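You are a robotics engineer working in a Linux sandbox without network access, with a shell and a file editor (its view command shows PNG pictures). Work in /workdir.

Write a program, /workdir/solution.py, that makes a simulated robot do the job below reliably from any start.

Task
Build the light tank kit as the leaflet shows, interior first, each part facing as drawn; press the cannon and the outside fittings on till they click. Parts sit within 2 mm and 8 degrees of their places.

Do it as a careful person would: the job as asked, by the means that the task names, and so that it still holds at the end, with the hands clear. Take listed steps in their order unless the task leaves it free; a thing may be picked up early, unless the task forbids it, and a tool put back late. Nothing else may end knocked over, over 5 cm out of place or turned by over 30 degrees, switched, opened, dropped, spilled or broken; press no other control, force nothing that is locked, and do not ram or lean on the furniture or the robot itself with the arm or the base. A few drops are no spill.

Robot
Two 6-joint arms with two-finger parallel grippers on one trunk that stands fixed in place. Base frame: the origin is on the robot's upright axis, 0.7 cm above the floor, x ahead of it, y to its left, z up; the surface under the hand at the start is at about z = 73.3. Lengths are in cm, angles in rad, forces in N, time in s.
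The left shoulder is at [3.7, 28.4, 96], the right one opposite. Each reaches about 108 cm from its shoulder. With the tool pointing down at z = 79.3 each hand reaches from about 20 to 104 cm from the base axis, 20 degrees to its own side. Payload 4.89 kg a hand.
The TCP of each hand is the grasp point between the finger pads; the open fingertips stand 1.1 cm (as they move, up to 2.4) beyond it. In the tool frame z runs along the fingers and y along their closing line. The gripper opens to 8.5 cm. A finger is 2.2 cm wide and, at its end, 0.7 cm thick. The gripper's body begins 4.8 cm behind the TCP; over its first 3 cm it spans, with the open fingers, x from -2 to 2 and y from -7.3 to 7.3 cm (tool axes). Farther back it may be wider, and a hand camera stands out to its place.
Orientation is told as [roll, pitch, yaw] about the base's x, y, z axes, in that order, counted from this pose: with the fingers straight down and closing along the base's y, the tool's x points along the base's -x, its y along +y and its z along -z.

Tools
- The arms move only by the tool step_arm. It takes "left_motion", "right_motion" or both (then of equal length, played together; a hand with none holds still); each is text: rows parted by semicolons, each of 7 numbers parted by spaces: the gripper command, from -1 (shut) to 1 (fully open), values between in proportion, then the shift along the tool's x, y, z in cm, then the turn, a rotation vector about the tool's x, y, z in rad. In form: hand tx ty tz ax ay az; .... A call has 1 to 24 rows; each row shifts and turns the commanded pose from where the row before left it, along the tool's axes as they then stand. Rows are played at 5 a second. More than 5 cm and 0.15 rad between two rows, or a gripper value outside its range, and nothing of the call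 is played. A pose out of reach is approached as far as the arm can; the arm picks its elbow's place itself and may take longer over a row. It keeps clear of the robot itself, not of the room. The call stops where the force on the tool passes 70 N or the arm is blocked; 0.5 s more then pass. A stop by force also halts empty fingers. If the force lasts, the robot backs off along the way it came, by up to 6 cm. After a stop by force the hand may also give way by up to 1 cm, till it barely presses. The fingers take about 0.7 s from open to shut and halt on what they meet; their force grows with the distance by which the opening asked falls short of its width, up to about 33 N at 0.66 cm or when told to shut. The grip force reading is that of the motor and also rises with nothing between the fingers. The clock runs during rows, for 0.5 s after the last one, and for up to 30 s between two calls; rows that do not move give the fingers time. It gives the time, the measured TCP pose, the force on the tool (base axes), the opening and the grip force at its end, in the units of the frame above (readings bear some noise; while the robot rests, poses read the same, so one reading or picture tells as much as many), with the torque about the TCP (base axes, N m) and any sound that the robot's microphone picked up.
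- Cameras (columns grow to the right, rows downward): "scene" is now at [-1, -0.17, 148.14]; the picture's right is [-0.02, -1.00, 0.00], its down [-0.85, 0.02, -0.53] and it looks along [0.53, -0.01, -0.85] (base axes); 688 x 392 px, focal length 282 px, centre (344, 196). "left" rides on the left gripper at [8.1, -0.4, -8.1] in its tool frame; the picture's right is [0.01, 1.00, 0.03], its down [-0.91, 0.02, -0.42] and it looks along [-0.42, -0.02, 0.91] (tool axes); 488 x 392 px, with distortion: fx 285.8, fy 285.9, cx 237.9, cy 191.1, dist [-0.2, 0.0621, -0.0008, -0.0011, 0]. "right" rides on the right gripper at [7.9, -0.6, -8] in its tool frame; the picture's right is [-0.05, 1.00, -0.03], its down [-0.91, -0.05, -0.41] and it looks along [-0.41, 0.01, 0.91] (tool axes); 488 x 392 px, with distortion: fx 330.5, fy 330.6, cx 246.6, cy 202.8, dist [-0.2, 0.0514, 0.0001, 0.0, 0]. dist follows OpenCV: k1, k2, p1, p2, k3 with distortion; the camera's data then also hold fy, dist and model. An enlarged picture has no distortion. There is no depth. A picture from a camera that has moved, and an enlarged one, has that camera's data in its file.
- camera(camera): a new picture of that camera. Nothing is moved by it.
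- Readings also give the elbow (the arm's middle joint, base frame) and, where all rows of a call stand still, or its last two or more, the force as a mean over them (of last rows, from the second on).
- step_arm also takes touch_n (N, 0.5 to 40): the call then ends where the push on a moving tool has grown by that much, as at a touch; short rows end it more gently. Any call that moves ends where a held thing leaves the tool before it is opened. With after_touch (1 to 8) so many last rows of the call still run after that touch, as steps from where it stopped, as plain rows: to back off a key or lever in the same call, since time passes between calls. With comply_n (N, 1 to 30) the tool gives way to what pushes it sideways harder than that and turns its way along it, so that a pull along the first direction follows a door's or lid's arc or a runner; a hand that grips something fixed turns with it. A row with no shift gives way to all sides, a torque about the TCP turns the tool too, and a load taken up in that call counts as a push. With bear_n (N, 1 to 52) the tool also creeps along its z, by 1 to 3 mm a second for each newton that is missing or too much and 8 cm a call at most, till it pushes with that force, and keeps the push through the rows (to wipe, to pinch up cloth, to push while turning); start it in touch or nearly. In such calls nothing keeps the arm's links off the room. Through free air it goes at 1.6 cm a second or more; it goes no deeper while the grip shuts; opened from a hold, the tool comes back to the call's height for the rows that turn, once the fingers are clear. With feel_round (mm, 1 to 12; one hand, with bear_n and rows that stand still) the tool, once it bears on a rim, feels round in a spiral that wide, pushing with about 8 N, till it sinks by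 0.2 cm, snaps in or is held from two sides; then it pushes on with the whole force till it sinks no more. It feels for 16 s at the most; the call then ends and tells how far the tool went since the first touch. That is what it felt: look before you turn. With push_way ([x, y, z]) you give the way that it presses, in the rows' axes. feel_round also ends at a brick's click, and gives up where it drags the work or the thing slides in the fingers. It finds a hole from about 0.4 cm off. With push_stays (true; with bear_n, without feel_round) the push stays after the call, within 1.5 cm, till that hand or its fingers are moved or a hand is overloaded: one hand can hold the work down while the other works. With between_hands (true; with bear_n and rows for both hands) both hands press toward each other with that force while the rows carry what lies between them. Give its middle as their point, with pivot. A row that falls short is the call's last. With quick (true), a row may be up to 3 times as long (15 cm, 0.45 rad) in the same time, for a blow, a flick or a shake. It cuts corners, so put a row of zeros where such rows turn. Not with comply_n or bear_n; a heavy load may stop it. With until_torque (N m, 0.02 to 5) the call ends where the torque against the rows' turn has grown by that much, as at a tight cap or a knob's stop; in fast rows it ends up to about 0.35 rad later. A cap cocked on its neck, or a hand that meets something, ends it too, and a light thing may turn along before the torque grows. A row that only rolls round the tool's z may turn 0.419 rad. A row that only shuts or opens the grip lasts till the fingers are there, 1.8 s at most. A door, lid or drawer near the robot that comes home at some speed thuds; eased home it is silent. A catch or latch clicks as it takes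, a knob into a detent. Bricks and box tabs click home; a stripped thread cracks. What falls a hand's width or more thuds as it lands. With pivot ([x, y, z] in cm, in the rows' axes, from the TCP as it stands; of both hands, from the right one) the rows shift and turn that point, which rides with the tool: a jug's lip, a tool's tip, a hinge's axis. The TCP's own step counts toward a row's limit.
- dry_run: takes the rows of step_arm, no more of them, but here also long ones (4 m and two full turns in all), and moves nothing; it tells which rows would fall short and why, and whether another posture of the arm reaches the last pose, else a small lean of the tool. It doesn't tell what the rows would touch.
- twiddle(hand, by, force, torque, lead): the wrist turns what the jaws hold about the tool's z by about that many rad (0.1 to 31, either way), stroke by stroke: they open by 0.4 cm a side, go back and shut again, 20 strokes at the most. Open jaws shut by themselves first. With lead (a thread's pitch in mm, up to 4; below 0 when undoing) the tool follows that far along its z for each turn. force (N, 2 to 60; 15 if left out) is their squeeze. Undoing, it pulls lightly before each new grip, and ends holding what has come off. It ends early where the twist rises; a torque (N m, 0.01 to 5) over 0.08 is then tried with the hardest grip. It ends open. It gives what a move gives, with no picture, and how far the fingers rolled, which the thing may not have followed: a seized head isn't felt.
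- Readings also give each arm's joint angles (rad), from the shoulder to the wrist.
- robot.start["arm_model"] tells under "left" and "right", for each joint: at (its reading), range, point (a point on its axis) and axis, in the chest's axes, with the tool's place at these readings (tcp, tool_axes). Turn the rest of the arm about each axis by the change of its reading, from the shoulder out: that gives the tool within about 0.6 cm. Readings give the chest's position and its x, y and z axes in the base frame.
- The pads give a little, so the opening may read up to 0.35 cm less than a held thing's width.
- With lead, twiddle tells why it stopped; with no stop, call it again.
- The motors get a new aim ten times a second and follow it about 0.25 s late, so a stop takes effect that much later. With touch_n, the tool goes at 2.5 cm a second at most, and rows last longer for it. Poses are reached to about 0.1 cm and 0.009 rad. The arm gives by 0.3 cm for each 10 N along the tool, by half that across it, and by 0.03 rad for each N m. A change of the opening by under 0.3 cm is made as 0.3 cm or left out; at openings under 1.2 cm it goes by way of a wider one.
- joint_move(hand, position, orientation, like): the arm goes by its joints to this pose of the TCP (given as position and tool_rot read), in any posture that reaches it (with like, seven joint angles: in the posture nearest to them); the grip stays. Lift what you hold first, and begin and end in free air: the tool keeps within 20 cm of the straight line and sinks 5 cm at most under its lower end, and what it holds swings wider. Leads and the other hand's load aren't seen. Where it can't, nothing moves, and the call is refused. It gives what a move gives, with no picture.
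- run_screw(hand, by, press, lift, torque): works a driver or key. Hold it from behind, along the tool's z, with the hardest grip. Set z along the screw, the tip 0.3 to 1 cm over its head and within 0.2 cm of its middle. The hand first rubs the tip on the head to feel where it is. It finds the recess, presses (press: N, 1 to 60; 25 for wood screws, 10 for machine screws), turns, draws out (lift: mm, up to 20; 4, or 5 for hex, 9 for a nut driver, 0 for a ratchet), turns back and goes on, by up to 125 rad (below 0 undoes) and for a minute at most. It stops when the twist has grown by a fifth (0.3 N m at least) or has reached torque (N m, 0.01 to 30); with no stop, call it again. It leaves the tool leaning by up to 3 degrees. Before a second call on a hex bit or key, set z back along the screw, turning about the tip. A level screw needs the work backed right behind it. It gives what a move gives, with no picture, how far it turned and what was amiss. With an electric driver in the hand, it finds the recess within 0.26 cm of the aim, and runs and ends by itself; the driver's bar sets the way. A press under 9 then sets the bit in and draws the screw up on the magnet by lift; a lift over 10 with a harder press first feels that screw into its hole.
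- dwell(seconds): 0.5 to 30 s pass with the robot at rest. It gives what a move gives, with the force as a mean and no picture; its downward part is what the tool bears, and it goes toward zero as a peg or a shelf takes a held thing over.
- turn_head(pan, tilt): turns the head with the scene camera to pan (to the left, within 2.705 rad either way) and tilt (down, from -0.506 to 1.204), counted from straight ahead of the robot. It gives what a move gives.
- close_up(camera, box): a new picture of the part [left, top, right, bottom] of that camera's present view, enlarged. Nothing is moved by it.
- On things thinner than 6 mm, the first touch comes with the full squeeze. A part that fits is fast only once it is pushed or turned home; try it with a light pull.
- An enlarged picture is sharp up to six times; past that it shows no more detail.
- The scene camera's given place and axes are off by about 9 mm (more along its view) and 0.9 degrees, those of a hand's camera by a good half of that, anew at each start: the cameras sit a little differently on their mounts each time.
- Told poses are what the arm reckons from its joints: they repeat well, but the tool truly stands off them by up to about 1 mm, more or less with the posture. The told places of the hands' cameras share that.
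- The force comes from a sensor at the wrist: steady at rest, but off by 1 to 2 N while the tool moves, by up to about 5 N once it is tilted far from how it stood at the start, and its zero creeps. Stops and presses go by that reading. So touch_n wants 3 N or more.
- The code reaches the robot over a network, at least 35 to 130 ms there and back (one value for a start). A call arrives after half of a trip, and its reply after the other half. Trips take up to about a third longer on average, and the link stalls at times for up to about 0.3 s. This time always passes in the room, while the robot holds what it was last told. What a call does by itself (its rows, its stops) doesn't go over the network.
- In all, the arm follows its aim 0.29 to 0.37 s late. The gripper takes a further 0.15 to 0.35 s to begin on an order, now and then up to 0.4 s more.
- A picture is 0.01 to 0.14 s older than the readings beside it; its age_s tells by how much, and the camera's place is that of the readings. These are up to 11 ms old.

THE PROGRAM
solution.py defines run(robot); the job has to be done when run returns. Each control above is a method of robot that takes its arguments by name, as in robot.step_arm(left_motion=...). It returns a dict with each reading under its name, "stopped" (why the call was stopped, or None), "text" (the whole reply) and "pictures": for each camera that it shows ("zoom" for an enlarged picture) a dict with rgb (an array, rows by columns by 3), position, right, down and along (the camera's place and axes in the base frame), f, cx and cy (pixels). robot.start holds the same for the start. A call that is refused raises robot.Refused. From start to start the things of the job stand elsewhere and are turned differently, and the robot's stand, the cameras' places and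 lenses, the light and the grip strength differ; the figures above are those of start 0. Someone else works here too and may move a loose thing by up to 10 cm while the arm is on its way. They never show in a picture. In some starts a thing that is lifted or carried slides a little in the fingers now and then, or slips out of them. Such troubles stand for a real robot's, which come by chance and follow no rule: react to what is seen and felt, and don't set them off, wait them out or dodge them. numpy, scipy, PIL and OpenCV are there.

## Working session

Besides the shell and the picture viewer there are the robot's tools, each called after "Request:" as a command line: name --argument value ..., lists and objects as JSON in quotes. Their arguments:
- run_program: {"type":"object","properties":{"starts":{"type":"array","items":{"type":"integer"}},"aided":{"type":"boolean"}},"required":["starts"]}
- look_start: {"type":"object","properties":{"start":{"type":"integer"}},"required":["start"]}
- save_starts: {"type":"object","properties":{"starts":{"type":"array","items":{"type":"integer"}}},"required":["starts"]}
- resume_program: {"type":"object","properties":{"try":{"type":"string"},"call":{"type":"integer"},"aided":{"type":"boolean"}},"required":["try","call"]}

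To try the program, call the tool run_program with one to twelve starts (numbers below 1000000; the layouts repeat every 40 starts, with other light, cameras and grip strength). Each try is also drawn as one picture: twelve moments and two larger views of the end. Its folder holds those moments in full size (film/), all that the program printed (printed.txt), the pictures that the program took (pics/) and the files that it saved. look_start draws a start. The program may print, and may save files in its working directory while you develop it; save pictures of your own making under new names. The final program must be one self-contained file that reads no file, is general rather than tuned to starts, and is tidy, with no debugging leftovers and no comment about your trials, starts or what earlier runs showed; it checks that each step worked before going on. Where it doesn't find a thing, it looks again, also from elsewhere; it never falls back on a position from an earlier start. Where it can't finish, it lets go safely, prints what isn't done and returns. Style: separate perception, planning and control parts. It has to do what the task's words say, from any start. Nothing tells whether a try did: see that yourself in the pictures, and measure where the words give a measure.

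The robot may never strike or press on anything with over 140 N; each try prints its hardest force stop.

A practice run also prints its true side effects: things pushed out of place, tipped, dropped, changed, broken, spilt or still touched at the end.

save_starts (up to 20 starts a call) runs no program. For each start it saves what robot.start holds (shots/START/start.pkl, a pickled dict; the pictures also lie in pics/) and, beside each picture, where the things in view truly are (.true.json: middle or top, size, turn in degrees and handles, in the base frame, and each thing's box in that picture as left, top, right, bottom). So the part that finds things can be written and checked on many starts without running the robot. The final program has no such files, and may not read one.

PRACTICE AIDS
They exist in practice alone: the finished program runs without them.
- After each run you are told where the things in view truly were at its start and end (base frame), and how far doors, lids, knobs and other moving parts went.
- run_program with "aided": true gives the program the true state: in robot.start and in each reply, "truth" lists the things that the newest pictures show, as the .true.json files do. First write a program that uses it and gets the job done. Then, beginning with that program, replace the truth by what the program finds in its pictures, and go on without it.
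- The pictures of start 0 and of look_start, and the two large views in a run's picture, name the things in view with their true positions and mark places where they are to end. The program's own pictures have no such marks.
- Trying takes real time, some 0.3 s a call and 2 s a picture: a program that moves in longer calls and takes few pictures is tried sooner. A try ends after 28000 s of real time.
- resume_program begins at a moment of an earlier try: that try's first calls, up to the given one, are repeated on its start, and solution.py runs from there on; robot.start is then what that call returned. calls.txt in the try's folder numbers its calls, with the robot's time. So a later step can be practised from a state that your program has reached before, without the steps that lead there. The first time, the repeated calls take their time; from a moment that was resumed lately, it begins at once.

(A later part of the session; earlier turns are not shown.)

```bash
cd /workdir; wc -l dev/src/*.py; cat dev/t17.py
```

```text
   296 dev/src/a_geometry.py
    37 dev/src/b_solids.py
   144 dev/src/c_shapes.py
   170 dev/src/d_kit.py
    91 dev/src/e_robot.py
   198 dev/src/f_fitting.py
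   340 dev/src/g_finding.py
   119 dev/src/gg_strays.py
   126 dev/src/h_room.py
   236 dev/src/i_motion.py
   276 dev/src/j_grasping.py
   178 dev/src/k_control.py
   407 dev/src/l_job.py
  2618 total
from lib import *
import time
for st in map(int,sys.argv[1:]):
    W=fakeworld(st); rest={k:resting_pose(k,W,W.tank.middle) for k in OUTWARD}; other={'left':'right','right':'left'}
    H={k:arm_bodies(other[k],rest[other[k]],8.5) for k in OUTWARD}; out=[]; T0=time.time(); V=len(sys.argv)<3
    eye=np.array([0,0,148.]); 
    for k in OUTWARD:
        cv=calibration_viewpoints(k,W,H); seq=[rest[k],unhiding_pose(k,W,eye),*cv,rest[k]]
        if len(cv)<6: out.append(f'cal {k} {len(cv)}')
        for a,b in zip(seq,seq[1:]):
            if route(k,a,b,gripper_points(8.5),W,H[k]) is None: out.append('CALROUTE')
    for p in W.parts:
        for n in range(6):
            rest={k:resting_pose(k,W,p.body.middle) for k in OUTWARD}; H={k:arm_bodies(other[k],rest[other[k]],8.5) for k in OUTWARD}
            t0=time.time(); vp=stereo_viewpoints(p.body,W,H,rest,[])
            if not vp: out.append(p.kind.name+' NOVIEW %s %s'%(p.body.middle.round(),[r[:3,3] for r in rest.values()]))
            t1=time.time(); c=next_move(p,W,H)
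            if not c: out.append(p.kind.name+' NOPLAN %s %s %s'%(p.body.middle.round(),p.body.pose[:2,0].round(1),apply(inverse(W.table.pose),p.body.middle)-W.table.shape.low)); W.build_in(p); break
            if isinstance(c,Drag): out.append(p.kind.name+' DRAG'); p.body=p.body.moved(shift(c.way)); continue
            q=c.part; pick=q.body.pose@c.grasp.hold; drop=c.goal.pose@c.grasp.hold; t2=time.time(); ol=np.vstack([gripper_points(round(c.grasp.width,1)),apply(inverse(c.grasp.hold),q.shape.points)])
            R=[route(c.side,pick,drop,ol,W,H[c.side],True),route(c.side,drop,rest[c.side],gripper_points(8.5),W,H[c.side])]
            if vp: k,pr=vp; R+=[route(k,rest[k],pr[0],gripper_points(8.5),W,H[k]),route(k,*pr,gripper_points(8.5),W,H[k]),route(c.side,pr[1] if k==c.side else rest[c.side],pick,gripper_points(8.5),W,H[c.side])]
            d='%s %s c%.1f t%d/%d %s z%.2f f%.2f o%.1f'%(q.kind.name[:8],c.side[0],c.cost,np.degrees(tilt(pick)),np.degrees(tilt(drop)),'XY'[int(abs(c.grasp.hold[1,1])>.5)],apply(c.grasp.hold,[0,0,fingertip(c.grasp.width)])[2],c.fall,c.opening-c.grasp.width)+('' if c.seats else ' MOVE')+''.join(' NOROUTE%d'%i for i,r in enumerate(R) if r is None)
            if V: print(d,'%.1f %.1f %.1fs'%(t1-t0,t2-t1,time.time()-t2),[r and len(r) for r in R])
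            elif 'NOR' in d or (not c.seats and (q is not p or n>1)) or (c.seats and tilt(drop)>.1 and c.cost>6) or t2-t1>25: out.append(d+(' %ds'%(t2-t1))*(t2-t1>25))
            if c.seats: W.build_in(p); break
            q.body=c.goal; q.moves+=1
        else: out.append(p.kind.name+' LOOP'); W.build_in(p)
    print(st,'%.0fs'%(time.time()-T0),'; '.join(out),flush=True)
```

```bash
cd /workdir/dev; cat src/l_job.py
```

```text
# ======================================================================================
# The job
# ======================================================================================

class Builder:
    """Looks the work place over and builds the parts in, one after the other."""

    TRIES = 12   # for each part, moves to a better place included
    HARDEST = 54    # the hardest press, in N
    # The tries to get a part onto its pegs: how far aside it is held, and the push in N.
    OFFERS = ((0 * X, 18), (0 * X, HARDEST), (0.16 * X, 18), (-0.16 * X, 18), (0.16 * Y, 18), (-0.16 * Y, 18))

    def __init__(self, robot):
        self.arms = {side: Arm(robot, side) for side in OUTWARD}
        self.eyes = Eyes(robot, self.arms)
        self.world, self.rests = None, {}

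    def build(self):
        self.get_bearings()
        self.take_stock()
        upset = False
        while part := self.world.next_part():
            part.tries += 1
            if part.tries > self.TRIES:
                raise Setback(f'the {part.kind.name} could not be built in')
            try:
                if upset:
                    self.empty_hands()
                    self.take_stock()
                upset = False
                self.work_on(part)
            except Setback as setback:
                print(f'{part.kind.name}: {setback}')
                upset = part.troubled = True
        self.withdraw()

    def get_bearings(self):
        for _ in range(3):
            try:
                self.survey()
                self.calibrate_cameras()
                return self.calibrate_fingers()
            except Setback as setback:
                print(f'hull: {setback}')
        raise Setback('the hull could not be measured')

    def work_on(self, part):
        """Takes one step with a part. The tank is looked over after any trouble, and when it is finished."""
        self.find(part)
        if part.troubled:
            self.review()
        if part is self.world.next_part():
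            self.move_once(part)
        if part.built_in and (part.troubled or not self.world.next_part()):
            self.review()

    def move_once(self, part):
        """Brings the part to its seat or to a better place, or clears a neighbour out of its way."""
        if part.faced and not part.kind.clicks and sits(part.body, part, self.world):
            return self.world.build_in(part)
        move = next_move(part, self.world, self.hindrances())
        if move and move.part is not part:
            self.find(move.part)
            move = part.body and next_move(part, self.world, self.hindrances())
        if not move:
            raise Setback('there is no way to take it')
        arm = self.take_turn(move.side)
        if isinstance(move, Drag):
            return self.drag(arm, move)
        self.pick_up(arm, move)
        if move.seats:
            self.seat(arm, move)
        else:
            self.set_down(arm, move)

    def empty_hands(self):
        for arm in self.arms.values():
            if arm.part:
                carry = CarryPlanner(arm.part, self.world, self.hindrances(), arm.side, arm.grasp).to_any_place()
                if not carry:
                    raise Setback(f'there is no place to put the {arm.part.kind.name} down')
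                self.set_down(self.take_turn(arm.side), carry)

    def withdraw(self):
        self.empty_hands()
        self.send_arms(self.rests)

    # ---- Moving about ----

    def other(self, side):
        return next(arm for arm in self.arms.values() if arm.side != side)

    def choose_rests(self, away_from):
        self.rests = {side: resting_pose(side, self.world, away_from) for side in self.arms}

    def hindrances(self):
        """For each arm, the other one at its rest."""
        idle = {side: self.other(side).side for side in self.arms}
        return {side: arm_bodies(idle[side], self.rests[idle[side]], WIDEST) for side in self.arms}

    def travel(self, arm, goal, opening=None):
        if opening and abs(opening - arm.asked_opening) > 0.01:
            arm.asked_opening = opening
        elif np.abs(apply(arm.tool, arm.outline) - apply(goal, arm.outline)).max() < 0.2:
            return
        tools = route(arm.side, arm.tool, goal, arm.outline, self.world, self.other(arm.side).bodies, bool(arm.part))
        if not tools:
            raise Setback(f'the {arm.side} arm has no clear way')
        arrived = arm.follow(tools)
        if arm.part:
            arm.check_grip()
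        if not arrived:
            arm.rise(2.0)
            raise Setback(f'the {arm.side} arm was stopped on its way')
        if np.linalg.norm((arm.tool - goal)[:3, 3]) > 1.5:
            self.world.snags.append(elbow_body(arm.side, goal))
            raise Setback(f'the {arm.side} arm has fallen short')

    def send_arms(self, goals):
        for arm in sorted(self.arms.values(), key=lambda arm: arm.tool[2, 3]):
            self.travel(arm, goals[arm.side])

    def take_turn(self, side):
        """Gives an arm the room to work."""
        idle = self.other(side)
        self.travel(idle, self.rests[idle.side])
        return self.arms[side]

    # ---- Looking ----

    def survey(self):
        """Finds the hull, the leaflet, the board and the table, roughly."""
        for arm in self.arms.values():
            arm.rise(max(HIGHEST - arm.tool[2, 3], 0.1))
        for spot in (None, (60, 0), (55, 30), (55, -30)):
            if spot:
                self.eyes.turn_head_to(np.array([*spot, TABLE_HEIGHT]))
            view = self.eyes.from_head()
            if hull := sight_hull(view):
                view.green = self.eyes.greens['scene'] = green_of(hull, [view])
                self.world = sight_room(view, hull)
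                self.choose_rests(hull.middle)
                self.eyes.turn_head_to(hull.middle)
                return
        raise Setback('the hull is nowhere to be seen')

    def clear_the_view(self):
        eye = self.eyes.lenses['scene']['position']
        self.send_arms({side: unhiding_pose(side, self.world, eye) for side in self.arms})

    def calibrate_cameras(self):
        """Learns the hull's pose, the kit's size and how the cameras sit, from views of the hull."""
        hull, views = self.world.tank, []
        for side in self.arms:
            arm = self.take_turn(side)
            for tool in calibration_viewpoints(side, self.world, self.hindrances()):
                self.travel(arm, tool)
                views.append((side, self.eyes.from_hand(arm, hull.middle, hull.shape.radius + 2)))
        self.clear_the_view()
        views.append(('scene', self.eyes.panorama(hull.points)))
        measures = measure_hull(views, hull)
        if not measures:
            raise Setback('its views do not agree')
        hull, size, self.eyes.errors = measures
        self.eyes.greens = {camera: green_of(hull, [view for name, view in views if name == camera])
                            for camera in self.eyes.errors}
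        self.world = sight_room(self.eyes.from_head(), hull)
        self.world.parts = kit_parts(size)

    def calibrate_fingers(self, opening=4.5):
        """Learns how far each hand's fingertips stand from its camera, by touching a fender."""
        for side in self.arms:
            tool = feeling_pose(side, self.world, self.hindrances(), opening)
            if tool is None:
                continue
            arm = self.take_turn(side)
            self.travel(arm, shift(3 * Z) @ tool, opening)
            if not still_there(self.world.tank, self.eyes.from_hand(arm, tool[:3, 3], 8.0), []):
                raise Setback('it has moved')
            if not arm.creep(shift(0.8 * Z) @ tool) or arm.creep(shift(-0.8 * Z) @ tool, stride=0.1, touch=4.0):
                raise Setback('it is not felt where it is seen')
            arm.rest_lightly()
            arm.tip_error = arm.tip_error @ shift(Z * (arm.tool - tool)[2, 3])
            arm.rise(3.0)

    def take_stock(self):
        """Looks with the head where the tank and all loose parts are."""
        world = self.world
        self.clear_the_view()
        view = self.eyes.panorama(work_area(world, 3.0))
        tank = sight_tank(view, world.tank, 14, FLAT).body
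        if np.abs(tank.points - world.tank.points).max() > 0.4:
            world.tank = tank
        world.board = trimmed(world.board, view, world.things())
        held = [arm.part for arm in self.arms.values()]
        parts = [part for part in world.parts if not part.built_in and part not in held]
        self.note(sight_parts([view], table_patches(view, world), parts, world))

    def note(self, sightings):
        """Takes sightings of parts over; a faint one doesn't oust what is known."""
        moved = [part for part, seen in sightings.items() if not part.body or seen.likeness > 0.4]
        for part in moved:
            part.body = sightings[part].body
        for part in self.world.parts:
            if part.body and part not in moved and any(overlap(part.body, other.body) for other in moved):
                part.body = None

    def look_closely(self, target, radius, looks):
        """Two views of a body and what lies round it, from a hand; the place is added to the looks."""
        tools = {side: arm.tool for side, arm in self.arms.items()}
        viewpoints = stereo_viewpoints(target, self.world, self.hindrances(), tools, looks)
        if not viewpoints:
            return []
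        arm, views = self.take_turn(viewpoints[0]), []
        for tool in viewpoints[1]:
            self.travel(arm, tool, WIDEST)
            views.append(self.eyes.from_hand(arm, target.middle, radius))
        looks.append((views[0].eye + views[1].eye) / 2)
        return views

    def inspect(self, part, target, radius, likely=True):
        """Looks for a part round a body, and measures its neighbours; tells whether it is there.

        A part that isn't plainly upright is looked at from another side too. Where it is likely
        to be, it is sought in any pose.
        """
        world, views = self.world, []
        self.choose_rests(target.middle)
        parts = [part] + [other for other in world.parts if other is not part and not other.built_in
                          and (not other.body or np.linalg.norm(other.body.middle - target.middle) < radius)]
        for _ in range(2):
            views += self.look_closely(target, radius, part.looks)
            patches = [Patch(view, target.middle, (radius, radius), PART_STEP) for view in views]
            sightings = sight_parts(views, patches, parts, world)
            seen = sightings.get(part, NOTHING)
            if seen.likeness > 0.45 and seen.body.upright or seen.likeness < 0.3 and not likely:
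                break
        if views and seen.likeness < 0.45 and (likely or seen.body or world.tank.is_near(target.middle, 6)):
            sightings[part] = best([seen, sight_stray(views, part, target.middle, radius, world)])
        part.body = None
        self.note({other: seen for other, seen in sightings.items() if seen.likeness > 0.3})
        if part.body and part.kind.rivets:
            part.body, part.faced = faced_by_rivets(part, views)
        return part.body is not None

    def find(self, part):
        """Measures where a part lies; if it isn't where it was, it is searched for."""
        def is_round(spot, likely):
            spot = np.r_[spot[:2], self.world.level]
            return self.inspect(part, Body(part.shape, shift(spot)), 11.0, likely) and is_there()

        def is_there():
            supposed = part.body
            if not self.inspect(part, supposed, part.shape.radius + 4.5):
                part.mirages.append(supposed.middle)
            return part.body is not None

        lost_at, part.lost_at = part.lost_at, None
        if part.body and is_there() or lost_at is not None and is_round(lost_at, True):
            return
        for _ in range(2):
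            self.take_stock()
            if part.body and is_there():
                return
        if not any(is_round(spot, False) for spot in search_spots(self.world)):
            raise Setback('it is nowhere to be seen')

    def review(self):
        """Looks the tank over; parts that have come off their pegs are to be built in anew."""
        world = self.world
        self.choose_rests(world.tank.middle)
        if views := self.look_closely(world.tank, world.tank.shape.radius, []):
            world.tank = fit(world.tank, views, world.loose(), slack=LEVEL)
            for part in dislodged(views, world):
                print(f'{part.kind.name}: it has left its place')
                world.loosen(part)

    # ---- Handling ----

    def last_look(self, arm, part):
        """Checks from a hand that is about to touch a part that it still lies as it did."""
        view = self.eyes.from_hand(arm, part.body.middle, part.shape.radius + 1)
        part.body = still_there(part.body, view, [self.world.board, *self.world.things(without=part)])
        if not part.body:
            raise Setback('it has moved')

    def drag(self, arm, drag):
        arm.set_fingers(0)
        self.travel(arm, shift(5 * Z) @ drag.tool)
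        self.last_look(arm, drag.part)
        if arm.creep(shift(-Z) @ drag.tool, stride=0.3, touch=4.0):
            raise Setback('it is not felt where it is seen')
        arm.wipe(drag.way)
        arm.rise(3.0)
        drag.part.body = drag.part.body.moved(shift(drag.way))

    def pick_up(self, arm, carry):
        part, grasp, world = carry.part, carry.grasp, self.world
        self.travel(arm, approach(part.body.pose @ grasp.hold, APPROACH), carry.opening)
        self.last_look(arm, part)
        tool = part.body.pose @ grasp.hold
        arm.creep(approach(tool, 3.5), tool)
        short = apply(inverse(tool), arm.tool[:3, 3]) * [1, 0, 1]
        if np.linalg.norm(short) < 0.25:
            arm.set_fingers(0)
        if abs(arm.opening - grasp.width) > 0.25:
            world.misgrips.append(tool)
            arm.set_fingers(carry.opening)
            raise Setback('the fingers did not get hold of it')
        arm.part, arm.grasp, arm.clicked = part, Grasp(grasp.hold @ shift(short), grasp.width), False
        part.body = None

    def set_down(self, arm, carry):
        part, tool = arm.part, carry.goal.pose @ arm.grasp.hold
        self.travel(arm, shift(4.5 * Z) @ tool)
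        arm.creep(shift(-0.5 * Z) @ tool, stride=0.3, touch=4.0)
        arm.check_grip()
        arm.let_go()
        arm.set_fingers(arm.opening + 0.8)
        part.body = carry.goal
        part.moves += 1

    def sight_load_and_tank(self, arm, point, reaches):
        """Measures in one picture how the part sits in the fingers and where the tank stands."""
        world = self.world
        arm.check_grip()
        view = self.eyes.from_hand(arm, point, 8.0)
        load = sight_load(view, arm.load, arm.tool, world.tank)
        arm.grasp = Grasp(inverse(load.pose) @ arm.tool, arm.grasp.width)
        tank = fit(world.tank, [view], [load], reaches, LEVEL)
        if sighting(tank, [view], [load]).likeness < 0.25:
            self.take_stock()
            raise Setback('the tank has moved')
        world.tank = tank

    def seat(self, arm, carry):
        """Sets the held part on its pegs, presses it home if it has to click, and checks it."""
        part, world = arm.part, self.world
        seat = inverse(world.tank.pose) @ carry.goal.pose
        hover = hover_offset(part.shape, seat, world.tank.shape)

        def tool_at(offset):
            return world.tank.pose @ shift(offset) @ seat @ arm.grasp.hold

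        def height():
            return arm.tool[2, 3] - tool_at(0 * Z)[2, 3]

        def is_on_pegs():
            return arm.clicked or height() < max(0.35 if part.kind.clicks else 0.3, carry.fall + 0.2)

        self.travel(arm, tool_at(Z * (world.tank.shape.high[2] - seat[2, 3] + 1.5)))
        self.sight_load_and_tank(arm, carry.goal.middle, (0.8, 0.4, 0.2, 0.08))
        for nudge, push in self.OFFERS:
            arm.creep(tool_at(hover * [1, 1, 0] + Z * max(height() - 1, hover[2])), tool_at(hover))
            self.sight_load_and_tank(arm, carry.goal.middle, (0.3, 0.15, 0.06))
            arm.creep(tool_at(hover + nudge), tool_at(nudge + 0.8 * Z), tool_at(nudge - 0.8 * Z), stride=0.15)
            arm.check_grip()
            if height() > 1.2:
                raise Setback('it meets something over its seat')
            if not is_on_pegs():
                arm.press_down(push if part.kind.clicks else push / 2, depth=height() - 0.2)
                arm.check_grip()
            if is_on_pegs():
                break
            arm.rise(max(hover[2] - height(), 0.3))
        else:
            raise Setback('it does not go onto its pegs')
        if part.kind.clicks:
            arm.press_down(self.HARDEST, depth=0.3)
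        arm.let_go()
        arm.rise(6.0)
        seen = sight_seated(self.eyes.from_hand(arm, carry.goal.middle, 7.0), part, world)
        part.body = world.seated(part)
        perched = seen and (seen.middle - part.body.middle)[2] > 0.35
        if (arm.clicked or not perched and self.press_on(part)) if part.kind.clicks else sits(seen, part, world):
            world.build_in(part)
        else:
            part.body, part.troubled = seen or part.body, True

    def press_on(self, part):
        """Presses with shut fingers on top of a part that should be on its pegs; tells whether it clicks."""
        touches = touching_poses(part, part.body.pose[:3, 3], self.world, self.hindrances())
        if not touches:
            return False
        side, tool = touches[0]
        arm = self.take_turn(side)
        arm.clicked = False
        arm.set_fingers(0)
        self.travel(arm, shift(3 * Z) @ tool)
        if arm.creep(shift(Z) @ tool) and not arm.creep(shift(-0.8 * Z) @ tool, stride=0.15):
            if abs(arm.tool - tool)[2, 3] < 0.4:
                arm.press_down(self.HARDEST, depth=0.5)
        arm.rise(4.0)
        return arm.clicked


def run(robot):
    builder = Builder(robot)
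    try:
        builder.build()
    except (Setback, robot.Refused) as reason:
        parts = builder.world.parts if builder.world else []
        left = [part.kind.name for part in parts if not part.built_in] if parts else ['all']
        print(f'Stopped: {reason}. Parts not built in: {", ".join(left) or "none"}.')
        if builder.world:
            with suppress(Setback, robot.Refused):
                builder.withdraw()
```

```bash
cd /workdir/dev; cat src/d_kit.py src/k_control.py; cat x_drop.py; cat build.py
```

```text
# How each paint looks from above, against the kit's green, as logarithms of red over green,
# blue over green and brightness.
PAINTS = {'green': (0, 0, 0), 'black': (0.05, 0.25, -0.55), 'blue': (-0.18, 0.52, 0.03),
          'brass': (0.34, -0.7, 0), 'glass': (0.05, 0.25, 0.5), 'grey': (0.04, 0.32, 0.27),
          'iron': (0.14, 0.26, -0.5), 'leather': (0.35, 0.16, -0.25), 'lining': (0.1, 0.2, 0.25),
          'primer': (0.51, 0.2, -0.3), 'red': (0.73, 0.19, -0.33), 'rust': (0.4, 0.08, -0.25),
          'steel': (0.07, 0.3, 0.1), 'tan': (0.2, -0.07, 0.35), 'track': (0.07, 0.15, -0.8),
          'orange': (0.48, -0.26, 0), 'paper': (0.05, 0.33, 0.9)}


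@dataclass(frozen=True)
class Kind:
    """A kind of part. Its seats are places in the hull's frame, where it faces as the hull does."""
    name: str
    solids: callable
    seats: tuple
    symmetry: int = 1     # in how many turns about its upright axis it looks the same
    clicks_onto: str = ''
    rivets: tuple = ()    # the first and last rivet's x, where only they show which way it faces

    @property
    def clicks(self):
        return bool(self.clicks_onto)


# In the leaflet's order of steps.
KINDS = (Kind('gearbox', gearbox_solids, ((8.7, 0, 1.65),), symmetry=2),
         Kind('seat', seat_solids, ((5.5, 0, 1.65),)),
         Kind('shell bin', shell_bin_solids, ((1.5, 0, 1.65),), symmetry=2),
         Kind('engine', engine_solids, ((-3.7, 0, 1.65),), symmetry=2),
         Kind('radiator', radiator_solids, ((-7.3, 0, 1.65),), symmetry=2),
         Kind('fuel cell', fuel_cell_solids, ((-9.3, 0, 1.65),), symmetry=2),
         Kind('nose deck', nose_deck_solids, ((8.3, 0, 4.4),)),
         Kind('turret deck', turret_deck_solids, ((2.4, 0, 4.4),), rivets=(-2.1, 1.7)),
         Kind('exhaust deck', exhaust_deck_solids, ((-8.55, 0, 4.4),)),
         Kind('grille deck', grille_deck_solids, ((-3.2, 0, 4.4),), rivets=(-1.8, 1.4)),
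         Kind('turret', turret_solids, ((2.5, 0, 6.2),)),
         Kind('cannon', cannon_solids, ((6.5, 0, 6.8),), clicks_onto='turret'),
         Kind('searchlight', searchlight_solids, ((3.65, -1.7, 8.9),), clicks_onto='turret'),
         Kind('cupola', cupola_solids, ((1.3, 0.9, 8.9),), symmetry=8, clicks_onto='turret'),
         Kind('hatch', hatch_solids, ((8.8, 2.9, 6.2),), symmetry=12, clicks_onto='nose deck'),
         Kind('crate', crate_solids, ((2.4, 5.8, 4.4), (2.4, -5.8, 4.4)), symmetry=2, clicks_onto='hull'),
         Kind('drum', drum_solids, ((-8.0, 5.8, 4.4), (-8.0, -5.8, 4.4)), symmetry=2, clicks_onto='hull'))


@dataclass(eq=False)
class Part:
    kind: Kind
    shape: Shape
    size: float           # over its nominal size
    seat: np.ndarray      # its pose in the hull's frame once it is built in
    body: Body = None     # where it lies loose, if that is known
    faced: bool = True    # whether it is known which way it faces
    tries: int = 0
    troubled: bool = False
    moves: int = 0        # how often it has been set down somewhere else
    lost_at: np.ndarray = None                     # where it left the fingers, till it is seen again
    looks: list = field(default_factory=list)      # from where it has been looked at
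    mirages: list = field(default_factory=list)    # where it seemed to be, but wasn't
    fitted: list = field(default_factory=list)     # the tank's solids that come off with it

    @property
    def built_in(self):
        return bool(self.fitted)


def kit_parts(size):
    shapes = {kind: Shape(kind.solids()).scaled(size) for kind in KINDS}
    return [Part(kind, shapes[kind], size, shift(np.multiply(seat, size))) for kind in KINDS for seat in kind.seats]


BOARD_THICKNESS = 0.85


@dataclass(eq=False)
class World:
    """What is known of the work place. The table's x points away from the robot."""
    table: Body
    board: Body
    leaflet: Body
    tank: Body            # the hull with all that is built in so far
    parts: list = field(default_factory=list)
    misgrips: list = field(default_factory=list)    # tool poses at which a grasp has failed
    snags: list = field(default_factory=list)       # bodies in places that an elbow could not get to

    @property
    def level(self):
        """The height of the board's top."""
        return self.board.pose[2, 3]

    def loose(self, without=None):
        return [part.body for part in self.parts if part.body and part is not without]

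    def things(self, without=None):
        return [self.tank, self.leaflet, *self.loose(without)]

    def fixtures(self):
        return [surroundings(self.table), TRUNK, NECK]

    def obstacles(self, without=None):
        return [self.table, self.board, *self.fixtures(), *self.snags, *self.things(without)]

    def ground(self, points):
        """The height of the board or the table under each of the points."""
        flat = np.column_stack([points[:, :2], np.full(len(points), self.level - 0.1)])
        return np.where(self.board.distance(flat, 0.1) < 0, self.level, self.table.pose[2, 3])

    def seated(self, part):
        return Body(part.shape, self.tank.pose @ part.seat)

    def seatings(self, part):
        """A part at its seat, in each of the turns in which it looks the same."""
        spins = np.arange(part.kind.symmetry) * 2 * np.pi / part.kind.symmetry
        return [Body(part.shape, self.tank.pose @ part.seat @ pose(turn(Z * spin))) for spin in spins]

    def next_part(self):
        return next((part for part in self.parts if not part.built_in), None)

    def build_in(self, part):
        """Makes a part one with the tank, and with the part that it has clicked onto."""
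        part.body = None
        part.fitted = [solid.moved(part.seat) for solid in part.shape.solids if solid.points[:, 2].max() > 0.01]
        self.tank = Body(Shape(self.tank.shape.solids + part.fitted), self.tank.pose)
        for carrier in self.parts:
            if carrier.kind.name == part.kind.clicks_onto:
                carrier.fitted += part.fitted
                carrier.shape = Shape([solid.moved(inverse(carrier.seat)) for solid in carrier.fitted])

    def loosen(self, part):
        self.tank = Body(Shape([solid for solid in self.tank.shape.solids if solid not in part.fitted]), self.tank.pose)
        part.body, part.fitted = self.seated(part), []


@lru_cache
def surroundings(table):
    """What stands round the table: walls behind and to the right, a side table and a strip lamp."""
    (front, right, _), (back, left, _) = table.shape.low, table.shape.high
    return Body(Shape([block('grey', (back, back + 50), 200, (-80, 150)),
                       block('grey', 200, (right - 50, right), (-80, 150)),
                       block('grey', (front + 10, back), (left + 1, left + 80), (-80, 20)),
                       block('grey', (front + 15, back), (right, left), (72, 150))]), table.pose)


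def resting_turns(shape, symmetry):
    """The rotations in which a shape is likely to lie, upright first."""
    faces = ConvexHull(shape.points - shape.centre_of_mass).equations
    downs = (Y, Z) if symmetry > 2 else (Y, X, Z) if symmetry == 2 else (Y, -Y, X, -X, Z)
    result = [np.eye(3)]
    for down in downs:
        near = faces[faces[:, :3] @ down > 0.9]
        if len(near) and -near[:, 3].max() < 1.35 * shape.centre_of_mass[2] + 0.3:
            result.append(turn(turn_between(near[near[:, 3].argmax(), :3], -Z)))
    return result


@lru_cache
def stable_turns(shape):
    """The rotations in which a shape can be set down: upright, then the steadiest first."""
    points = shape.points - shape.centre_of_mass
    faces, margins = ConvexHull(points).equations, {}
    for index, face in enumerate(faces):
        footprint = points[points @ face[:3] + face[3] > -0.02] @ turn(turn_between(face[:3], -Z))[:2].T
        margins[index] = ConvexHull(footprint, qhull_options='QJ').equations[:, 2].max() / face[3]
    downs = [-Z]
    for index in sorted(margins, key=margins.get, reverse=True):
        if margins[index] > 0.065 and (np.array(downs) @ faces[index, :3]).max() < 0.6:
            downs.append(faces[index, :3])
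    return [turn(turn_between(down, -Z)) for down in downs]


# ======================================================================================
# Control: the arms and the cameras
# ======================================================================================

class Setback(Exception):
    """A step didn't work; the job may go on after a fresh look."""


class Arm:
    """One arm: its moves, its fingers and the part that they hold."""

    STILL = np.zeros(6)

    def __init__(self, robot, side):
        self.robot, self.side, self.reading = robot, side, robot.start
        self.asked_opening = WIDEST
        self.tip_error = np.eye(4)    # where the fingers truly are, from where they are told to be
        self.part = self.grasp = None
        self.clicked = False          # whether the part that it handled last is clicked home

    @property
    def tool(self):
        rotation = Rotation.from_euler('xyz', self.reading[f'{self.side}_tool_rot']).as_matrix()
        return pose(rotation @ DOWN, self.reading[f'{self.side}_position']) @ self.tip_error

    @property
    def downward(self):
        return (-self.tool[2, :3]).tolist()

    @property
    def force(self):
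        return np.array(self.reading[f'{self.side}_contact_force'])

    @property
    def opening(self):
        return float(np.clip(self.reading[f'{self.side}_opening'], 0, WIDEST))

    @property
    def load(self):
        return Body(self.part.shape, self.tool @ inverse(self.grasp.hold))

    @property
    def bodies(self):
        return arm_bodies(self.side, self.tool, self.opening)

    @property
    def outline(self):
        """Points of the fingers and their load, in the tool's frame."""
        points = gripper_points(round(self.opening, 1), round(self.asked_opening, 1))
        return np.vstack([points, apply(inverse(self.grasp.hold), self.part.shape.skeleton)]) if self.part else points

    def _play(self, steps, **options):
        """Plays shifts and turns as rows; tells whether they ran to their end."""
        command = 2 * self.asked_opening / WIDEST - 1
        for first in range(0, len(steps), 24):
            rows = '; '.join(' '.join(f'{n:.4f}' for n in (command, *step)) for step in steps[first:first + 24])
            self.reading = self.robot.step_arm(**{f'{self.side}_motion': rows}, **options)
            for sound in re.findall('snap|click|pop', str(self.reading.get('heard'))):
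                self.clicked = sound != 'pop'
            if self.reading['stopped']:
                return False
        return True

    def follow(self, tools, rests=2, **options):
        told = [tool @ inverse(self.tip_error) for tool in (self.tool, *tools)]
        changes = [inverse(before) @ after for before, after in zip(told, told[1:])]
        steps = [np.r_[change[:3, 3], turn_vector(change)] for change in changes]
        return self._play([step for step in steps if np.abs(step).max() > 1e-4] + [self.STILL] * rests, **options)

    def creep(self, *goals, stride=0.5, touch=6.0):
        """Moves straight through the goals till something is touched; tells whether nothing was."""
        return self.follow(glide_through(self.side, [self.tool, *goals], stride), touch_n=touch)

    def rise(self, height):
        self.follow(glide(self.side, self.tool, shift(Z * height) @ self.tool, 1.0))

    def rest_lightly(self):
        """Lets the hand bear with next to no force on what it touches or presses."""
        self._play([self.STILL] * 5, bear_n=3, push_way=self.downward)

    def wipe(self, way):
        """Moves the hand a way over the table while it bears lightly on what it touches."""
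        count = int(np.linalg.norm(way) / 0.5) + 1
        self._play([np.r_[way / count @ self.tool[:3, :3], 0, 0, 0]] * count, bear_n=4, push_way=self.downward)

    def press_down(self, limit, depth):
        """Presses till a click, a force limit or a depth, giving way sideways, and eases off."""
        def push(vector):
            return self._play([np.r_[vector @ self.tool[:3, :3], 0, 0, 0], self.STILL])

        start, given = self.tool, np.zeros(3)
        for _ in range(16):
            if self.clicked or self.force[2] > limit or (start - self.tool)[2, 3] > depth:
                break
            aside = 0.013 * self.force * [1, 1, 0]
            given += aside
            if not push(aside - Z * np.clip((limit - self.force[2]) / 30, 0.1, 0.3)):
                return
        push((self.tool - start)[:3, 3] * [1, 1, 0] - given + Z * self.force[2] / 45)
        self.rest_lightly()

    def set_fingers(self, opening):
        self.asked_opening = min(opening, WIDEST)
        self._play([self.STILL] * 3)

    def check_grip(self):
        if abs(self.opening - self.grasp.width) > 0.35:
            self.set_fingers(0)
        if self.opening < 0.3:
            self.part.lost_at = self.load.middle
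            self.let_go()
            raise Setback('it has slipped from the fingers')
        if abs(self.opening - self.grasp.width) > 0.35:
            self.grasp = Grasp(self.grasp.hold, self.opening)
            raise Setback('it has turned in the fingers')

    def let_go(self):
        self.set_fingers(self.opening + RELEASE)
        self.part = self.grasp = None


class Eyes:
    """The cameras, and what has been learnt about them."""

    ZOOM = 6

    def __init__(self, robot, arms):
        self.robot, self.arms, self.lenses = robot, arms, robot.start['pictures']
        self.mounts = {side: inverse(arm.tool) @ camera_frame(self.lenses[side]) for side, arm in arms.items()}
        self.errors, self.greens = {}, {}

    def _enlarged(self, camera, low, high):
        size = np.array(self.lenses[camera]['rgb'].shape[1::-1])
        low = np.clip(np.floor(low), 0, size - 40).astype(int)
        high = np.clip(np.ceil(high), low + 40, size).astype(int)
        return self.robot.close_up(camera=camera, box=[*low.tolist(), *high.tolist()])['pictures']['zoom']

    def _view(self, camera, picture):
        blockers = self.arms[camera].bodies[:1] if camera in self.arms else \
            [TRUNK, *(body for arm in self.arms.values() for body in arm.bodies)]
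        return View(picture, self.errors.get(camera), blockers, self.greens.get(camera))

    def from_hand(self, arm, point, radius):
        """A view from an arm's camera of what lies within a radius of a point."""
        lens = self.lenses[arm.side]
        local = apply(inverse(arm.tool @ self.mounts[arm.side]), point)
        flat = local[:2] / local[2]
        bent = np.polyval([*lens.get('dist', (0, 0))[1::-1], 1], flat @ flat)
        middle = flat * bent * lens['f'] + (lens['cx'], lens['cy'])
        half = max(radius / local[2] * lens['f'], 33) * np.array([1.24, 1])
        return self._view(arm.side, self._enlarged(arm.side, middle - half, middle + half))

    def turn_head_to(self, point):
        sight = point - self.lenses['scene']['position']
        self.robot.turn_head(pan=float(heading(sight)), tilt=float(np.arctan2(-sight[2], np.hypot(*sight[:2]) + 5)))

    def from_head(self):
        return self._view('scene', self.robot.camera(camera='scene')['pictures']['scene'])

    def panorama(self, points):
        """The head's view round some points, pieced together from enlarged pictures."""
        picture = self.robot.camera(camera='scene')['pictures']['scene']
        wide = self._view('scene', picture)
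        tile, pixels = wide.size // self.ZOOM, wide.project(points)
        low = np.maximum(pixels.min(0) - 10, 0).astype(int)
        high = np.minimum(pixels.max(0) + 10, wide.size).astype(int)
        rgb = cv2.resize(wide.rgb[low[1]:high[1], low[0]:high[0]], None, fx=self.ZOOM, fy=self.ZOOM)
        centre = (wide.centre + 0.5 - low) * self.ZOOM
        for cell in np.unique((pixels[wide.shows(pixels)] - low) // tile, axis=0):
            piece = self._view('scene', self._enlarged('scene', low + cell * tile - 1, low + (cell + 1) * tile + 1))
            factor = wide.focal * self.ZOOM / piece.focal
            placing = np.column_stack([factor * np.eye(2), centre - 0.5 - factor * piece.centre])
            inside = cv2.warpAffine(np.ones(piece.size[::-1], np.float32), placing, rgb.shape[1::-1]) > 0.999
            colours = cv2.warpAffine(piece.rgb, placing, rgb.shape[1::-1])[inside]
            rgb[inside] = colours * rgb[inside].mean(0) / colours.mean(0)
        return self._view('scene', dict(picture, rgb=rgb, f=wide.focal * self.ZOOM, cx=centre[0], cy=centre[1]))




_old_travel = Builder.travel; _DROPPED = set(); _RNG = []
def _travel(self, arm, goal, opening=None):
    if not _RNG: _RNG.append(np.random.default_rng(int(abs(self.world.tank.pose[0, 3]) * 1000)))
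    if arm.part and arm.part not in _DROPPED and _tb.extract_stack(limit=2)[0].name == 'seat':
        _DROPPED.add(arm.part)
        tools = route(arm.side, arm.tool, goal, arm.outline, self.world, self.other(arm.side).bodies, True)
        if tools and _RNG[0].random() < 0.55:
            r = 0.7 * arm.part.shape.radius
            near = [k for k, t in enumerate(tools) if self.world.tank.is_near(t[:3, 3], np.array([r, r, 50]))]
            k = int(_RNG[0].choice(near)) + 1
            arm.follow(tools[:max(k - 2, 1)], rests=0)
            arm.asked_opening = min(arm.opening + 1, WIDEST)
            arm.follow(tools[max(k - 2, 1):k + 1], rests=1)
            arm.set_fingers(0); _say('FORCED DROP'); arm.check_grip()
    _old_travel(self, arm, goal, opening)
Builder.travel = _travel
import sys,glob,re
s=''.join(open(f).read() for f in sorted(glob.glob('/workdir/dev/src/*.py')))
if 'final' in sys.argv: s=''.join(l for l in s.splitlines(True) if not l.rstrip().endswith('# DEV'))
else: s+=open('/workdir/dev/tracing.py').read()+''.join(open(f).read() for f in sys.argv[1:])
compile(s,'solution.py','exec'); open('/workdir/solution.py','w').write(s); print(len(s.splitlines()),'lines')
```

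```bash
cd /workdir/dev; python build.py x_drop.py; sleep 500; cat /tmp/o1.txt /tmp/o2.txt | cut -c1-200 | tr '\n' '|'
```

```text
2712 lines
0 50s |2 59s |4 55s |6 53s |8 54s |10 54s |12 44s |14 47s |16 52s |18 50s |20 51s |22 57s |24 51s |26 51s |28 61s |30 51s |32 54s |34 56s |36 48s |38 38s |1 46s |3 47s |5 51s |7 53s |9 55s |11 51s |13 47s |15 46s |17 54s |19 48s |21 50s |23 50s |25 55s turret deck DRAG|27 53s drum NOPLAN [115. -12.  75.] [-0.8  0.6] [39.848 15.168  4.813]|29 52s |31 51s |33 53s |35 46s |37 48s |39 42s |
```

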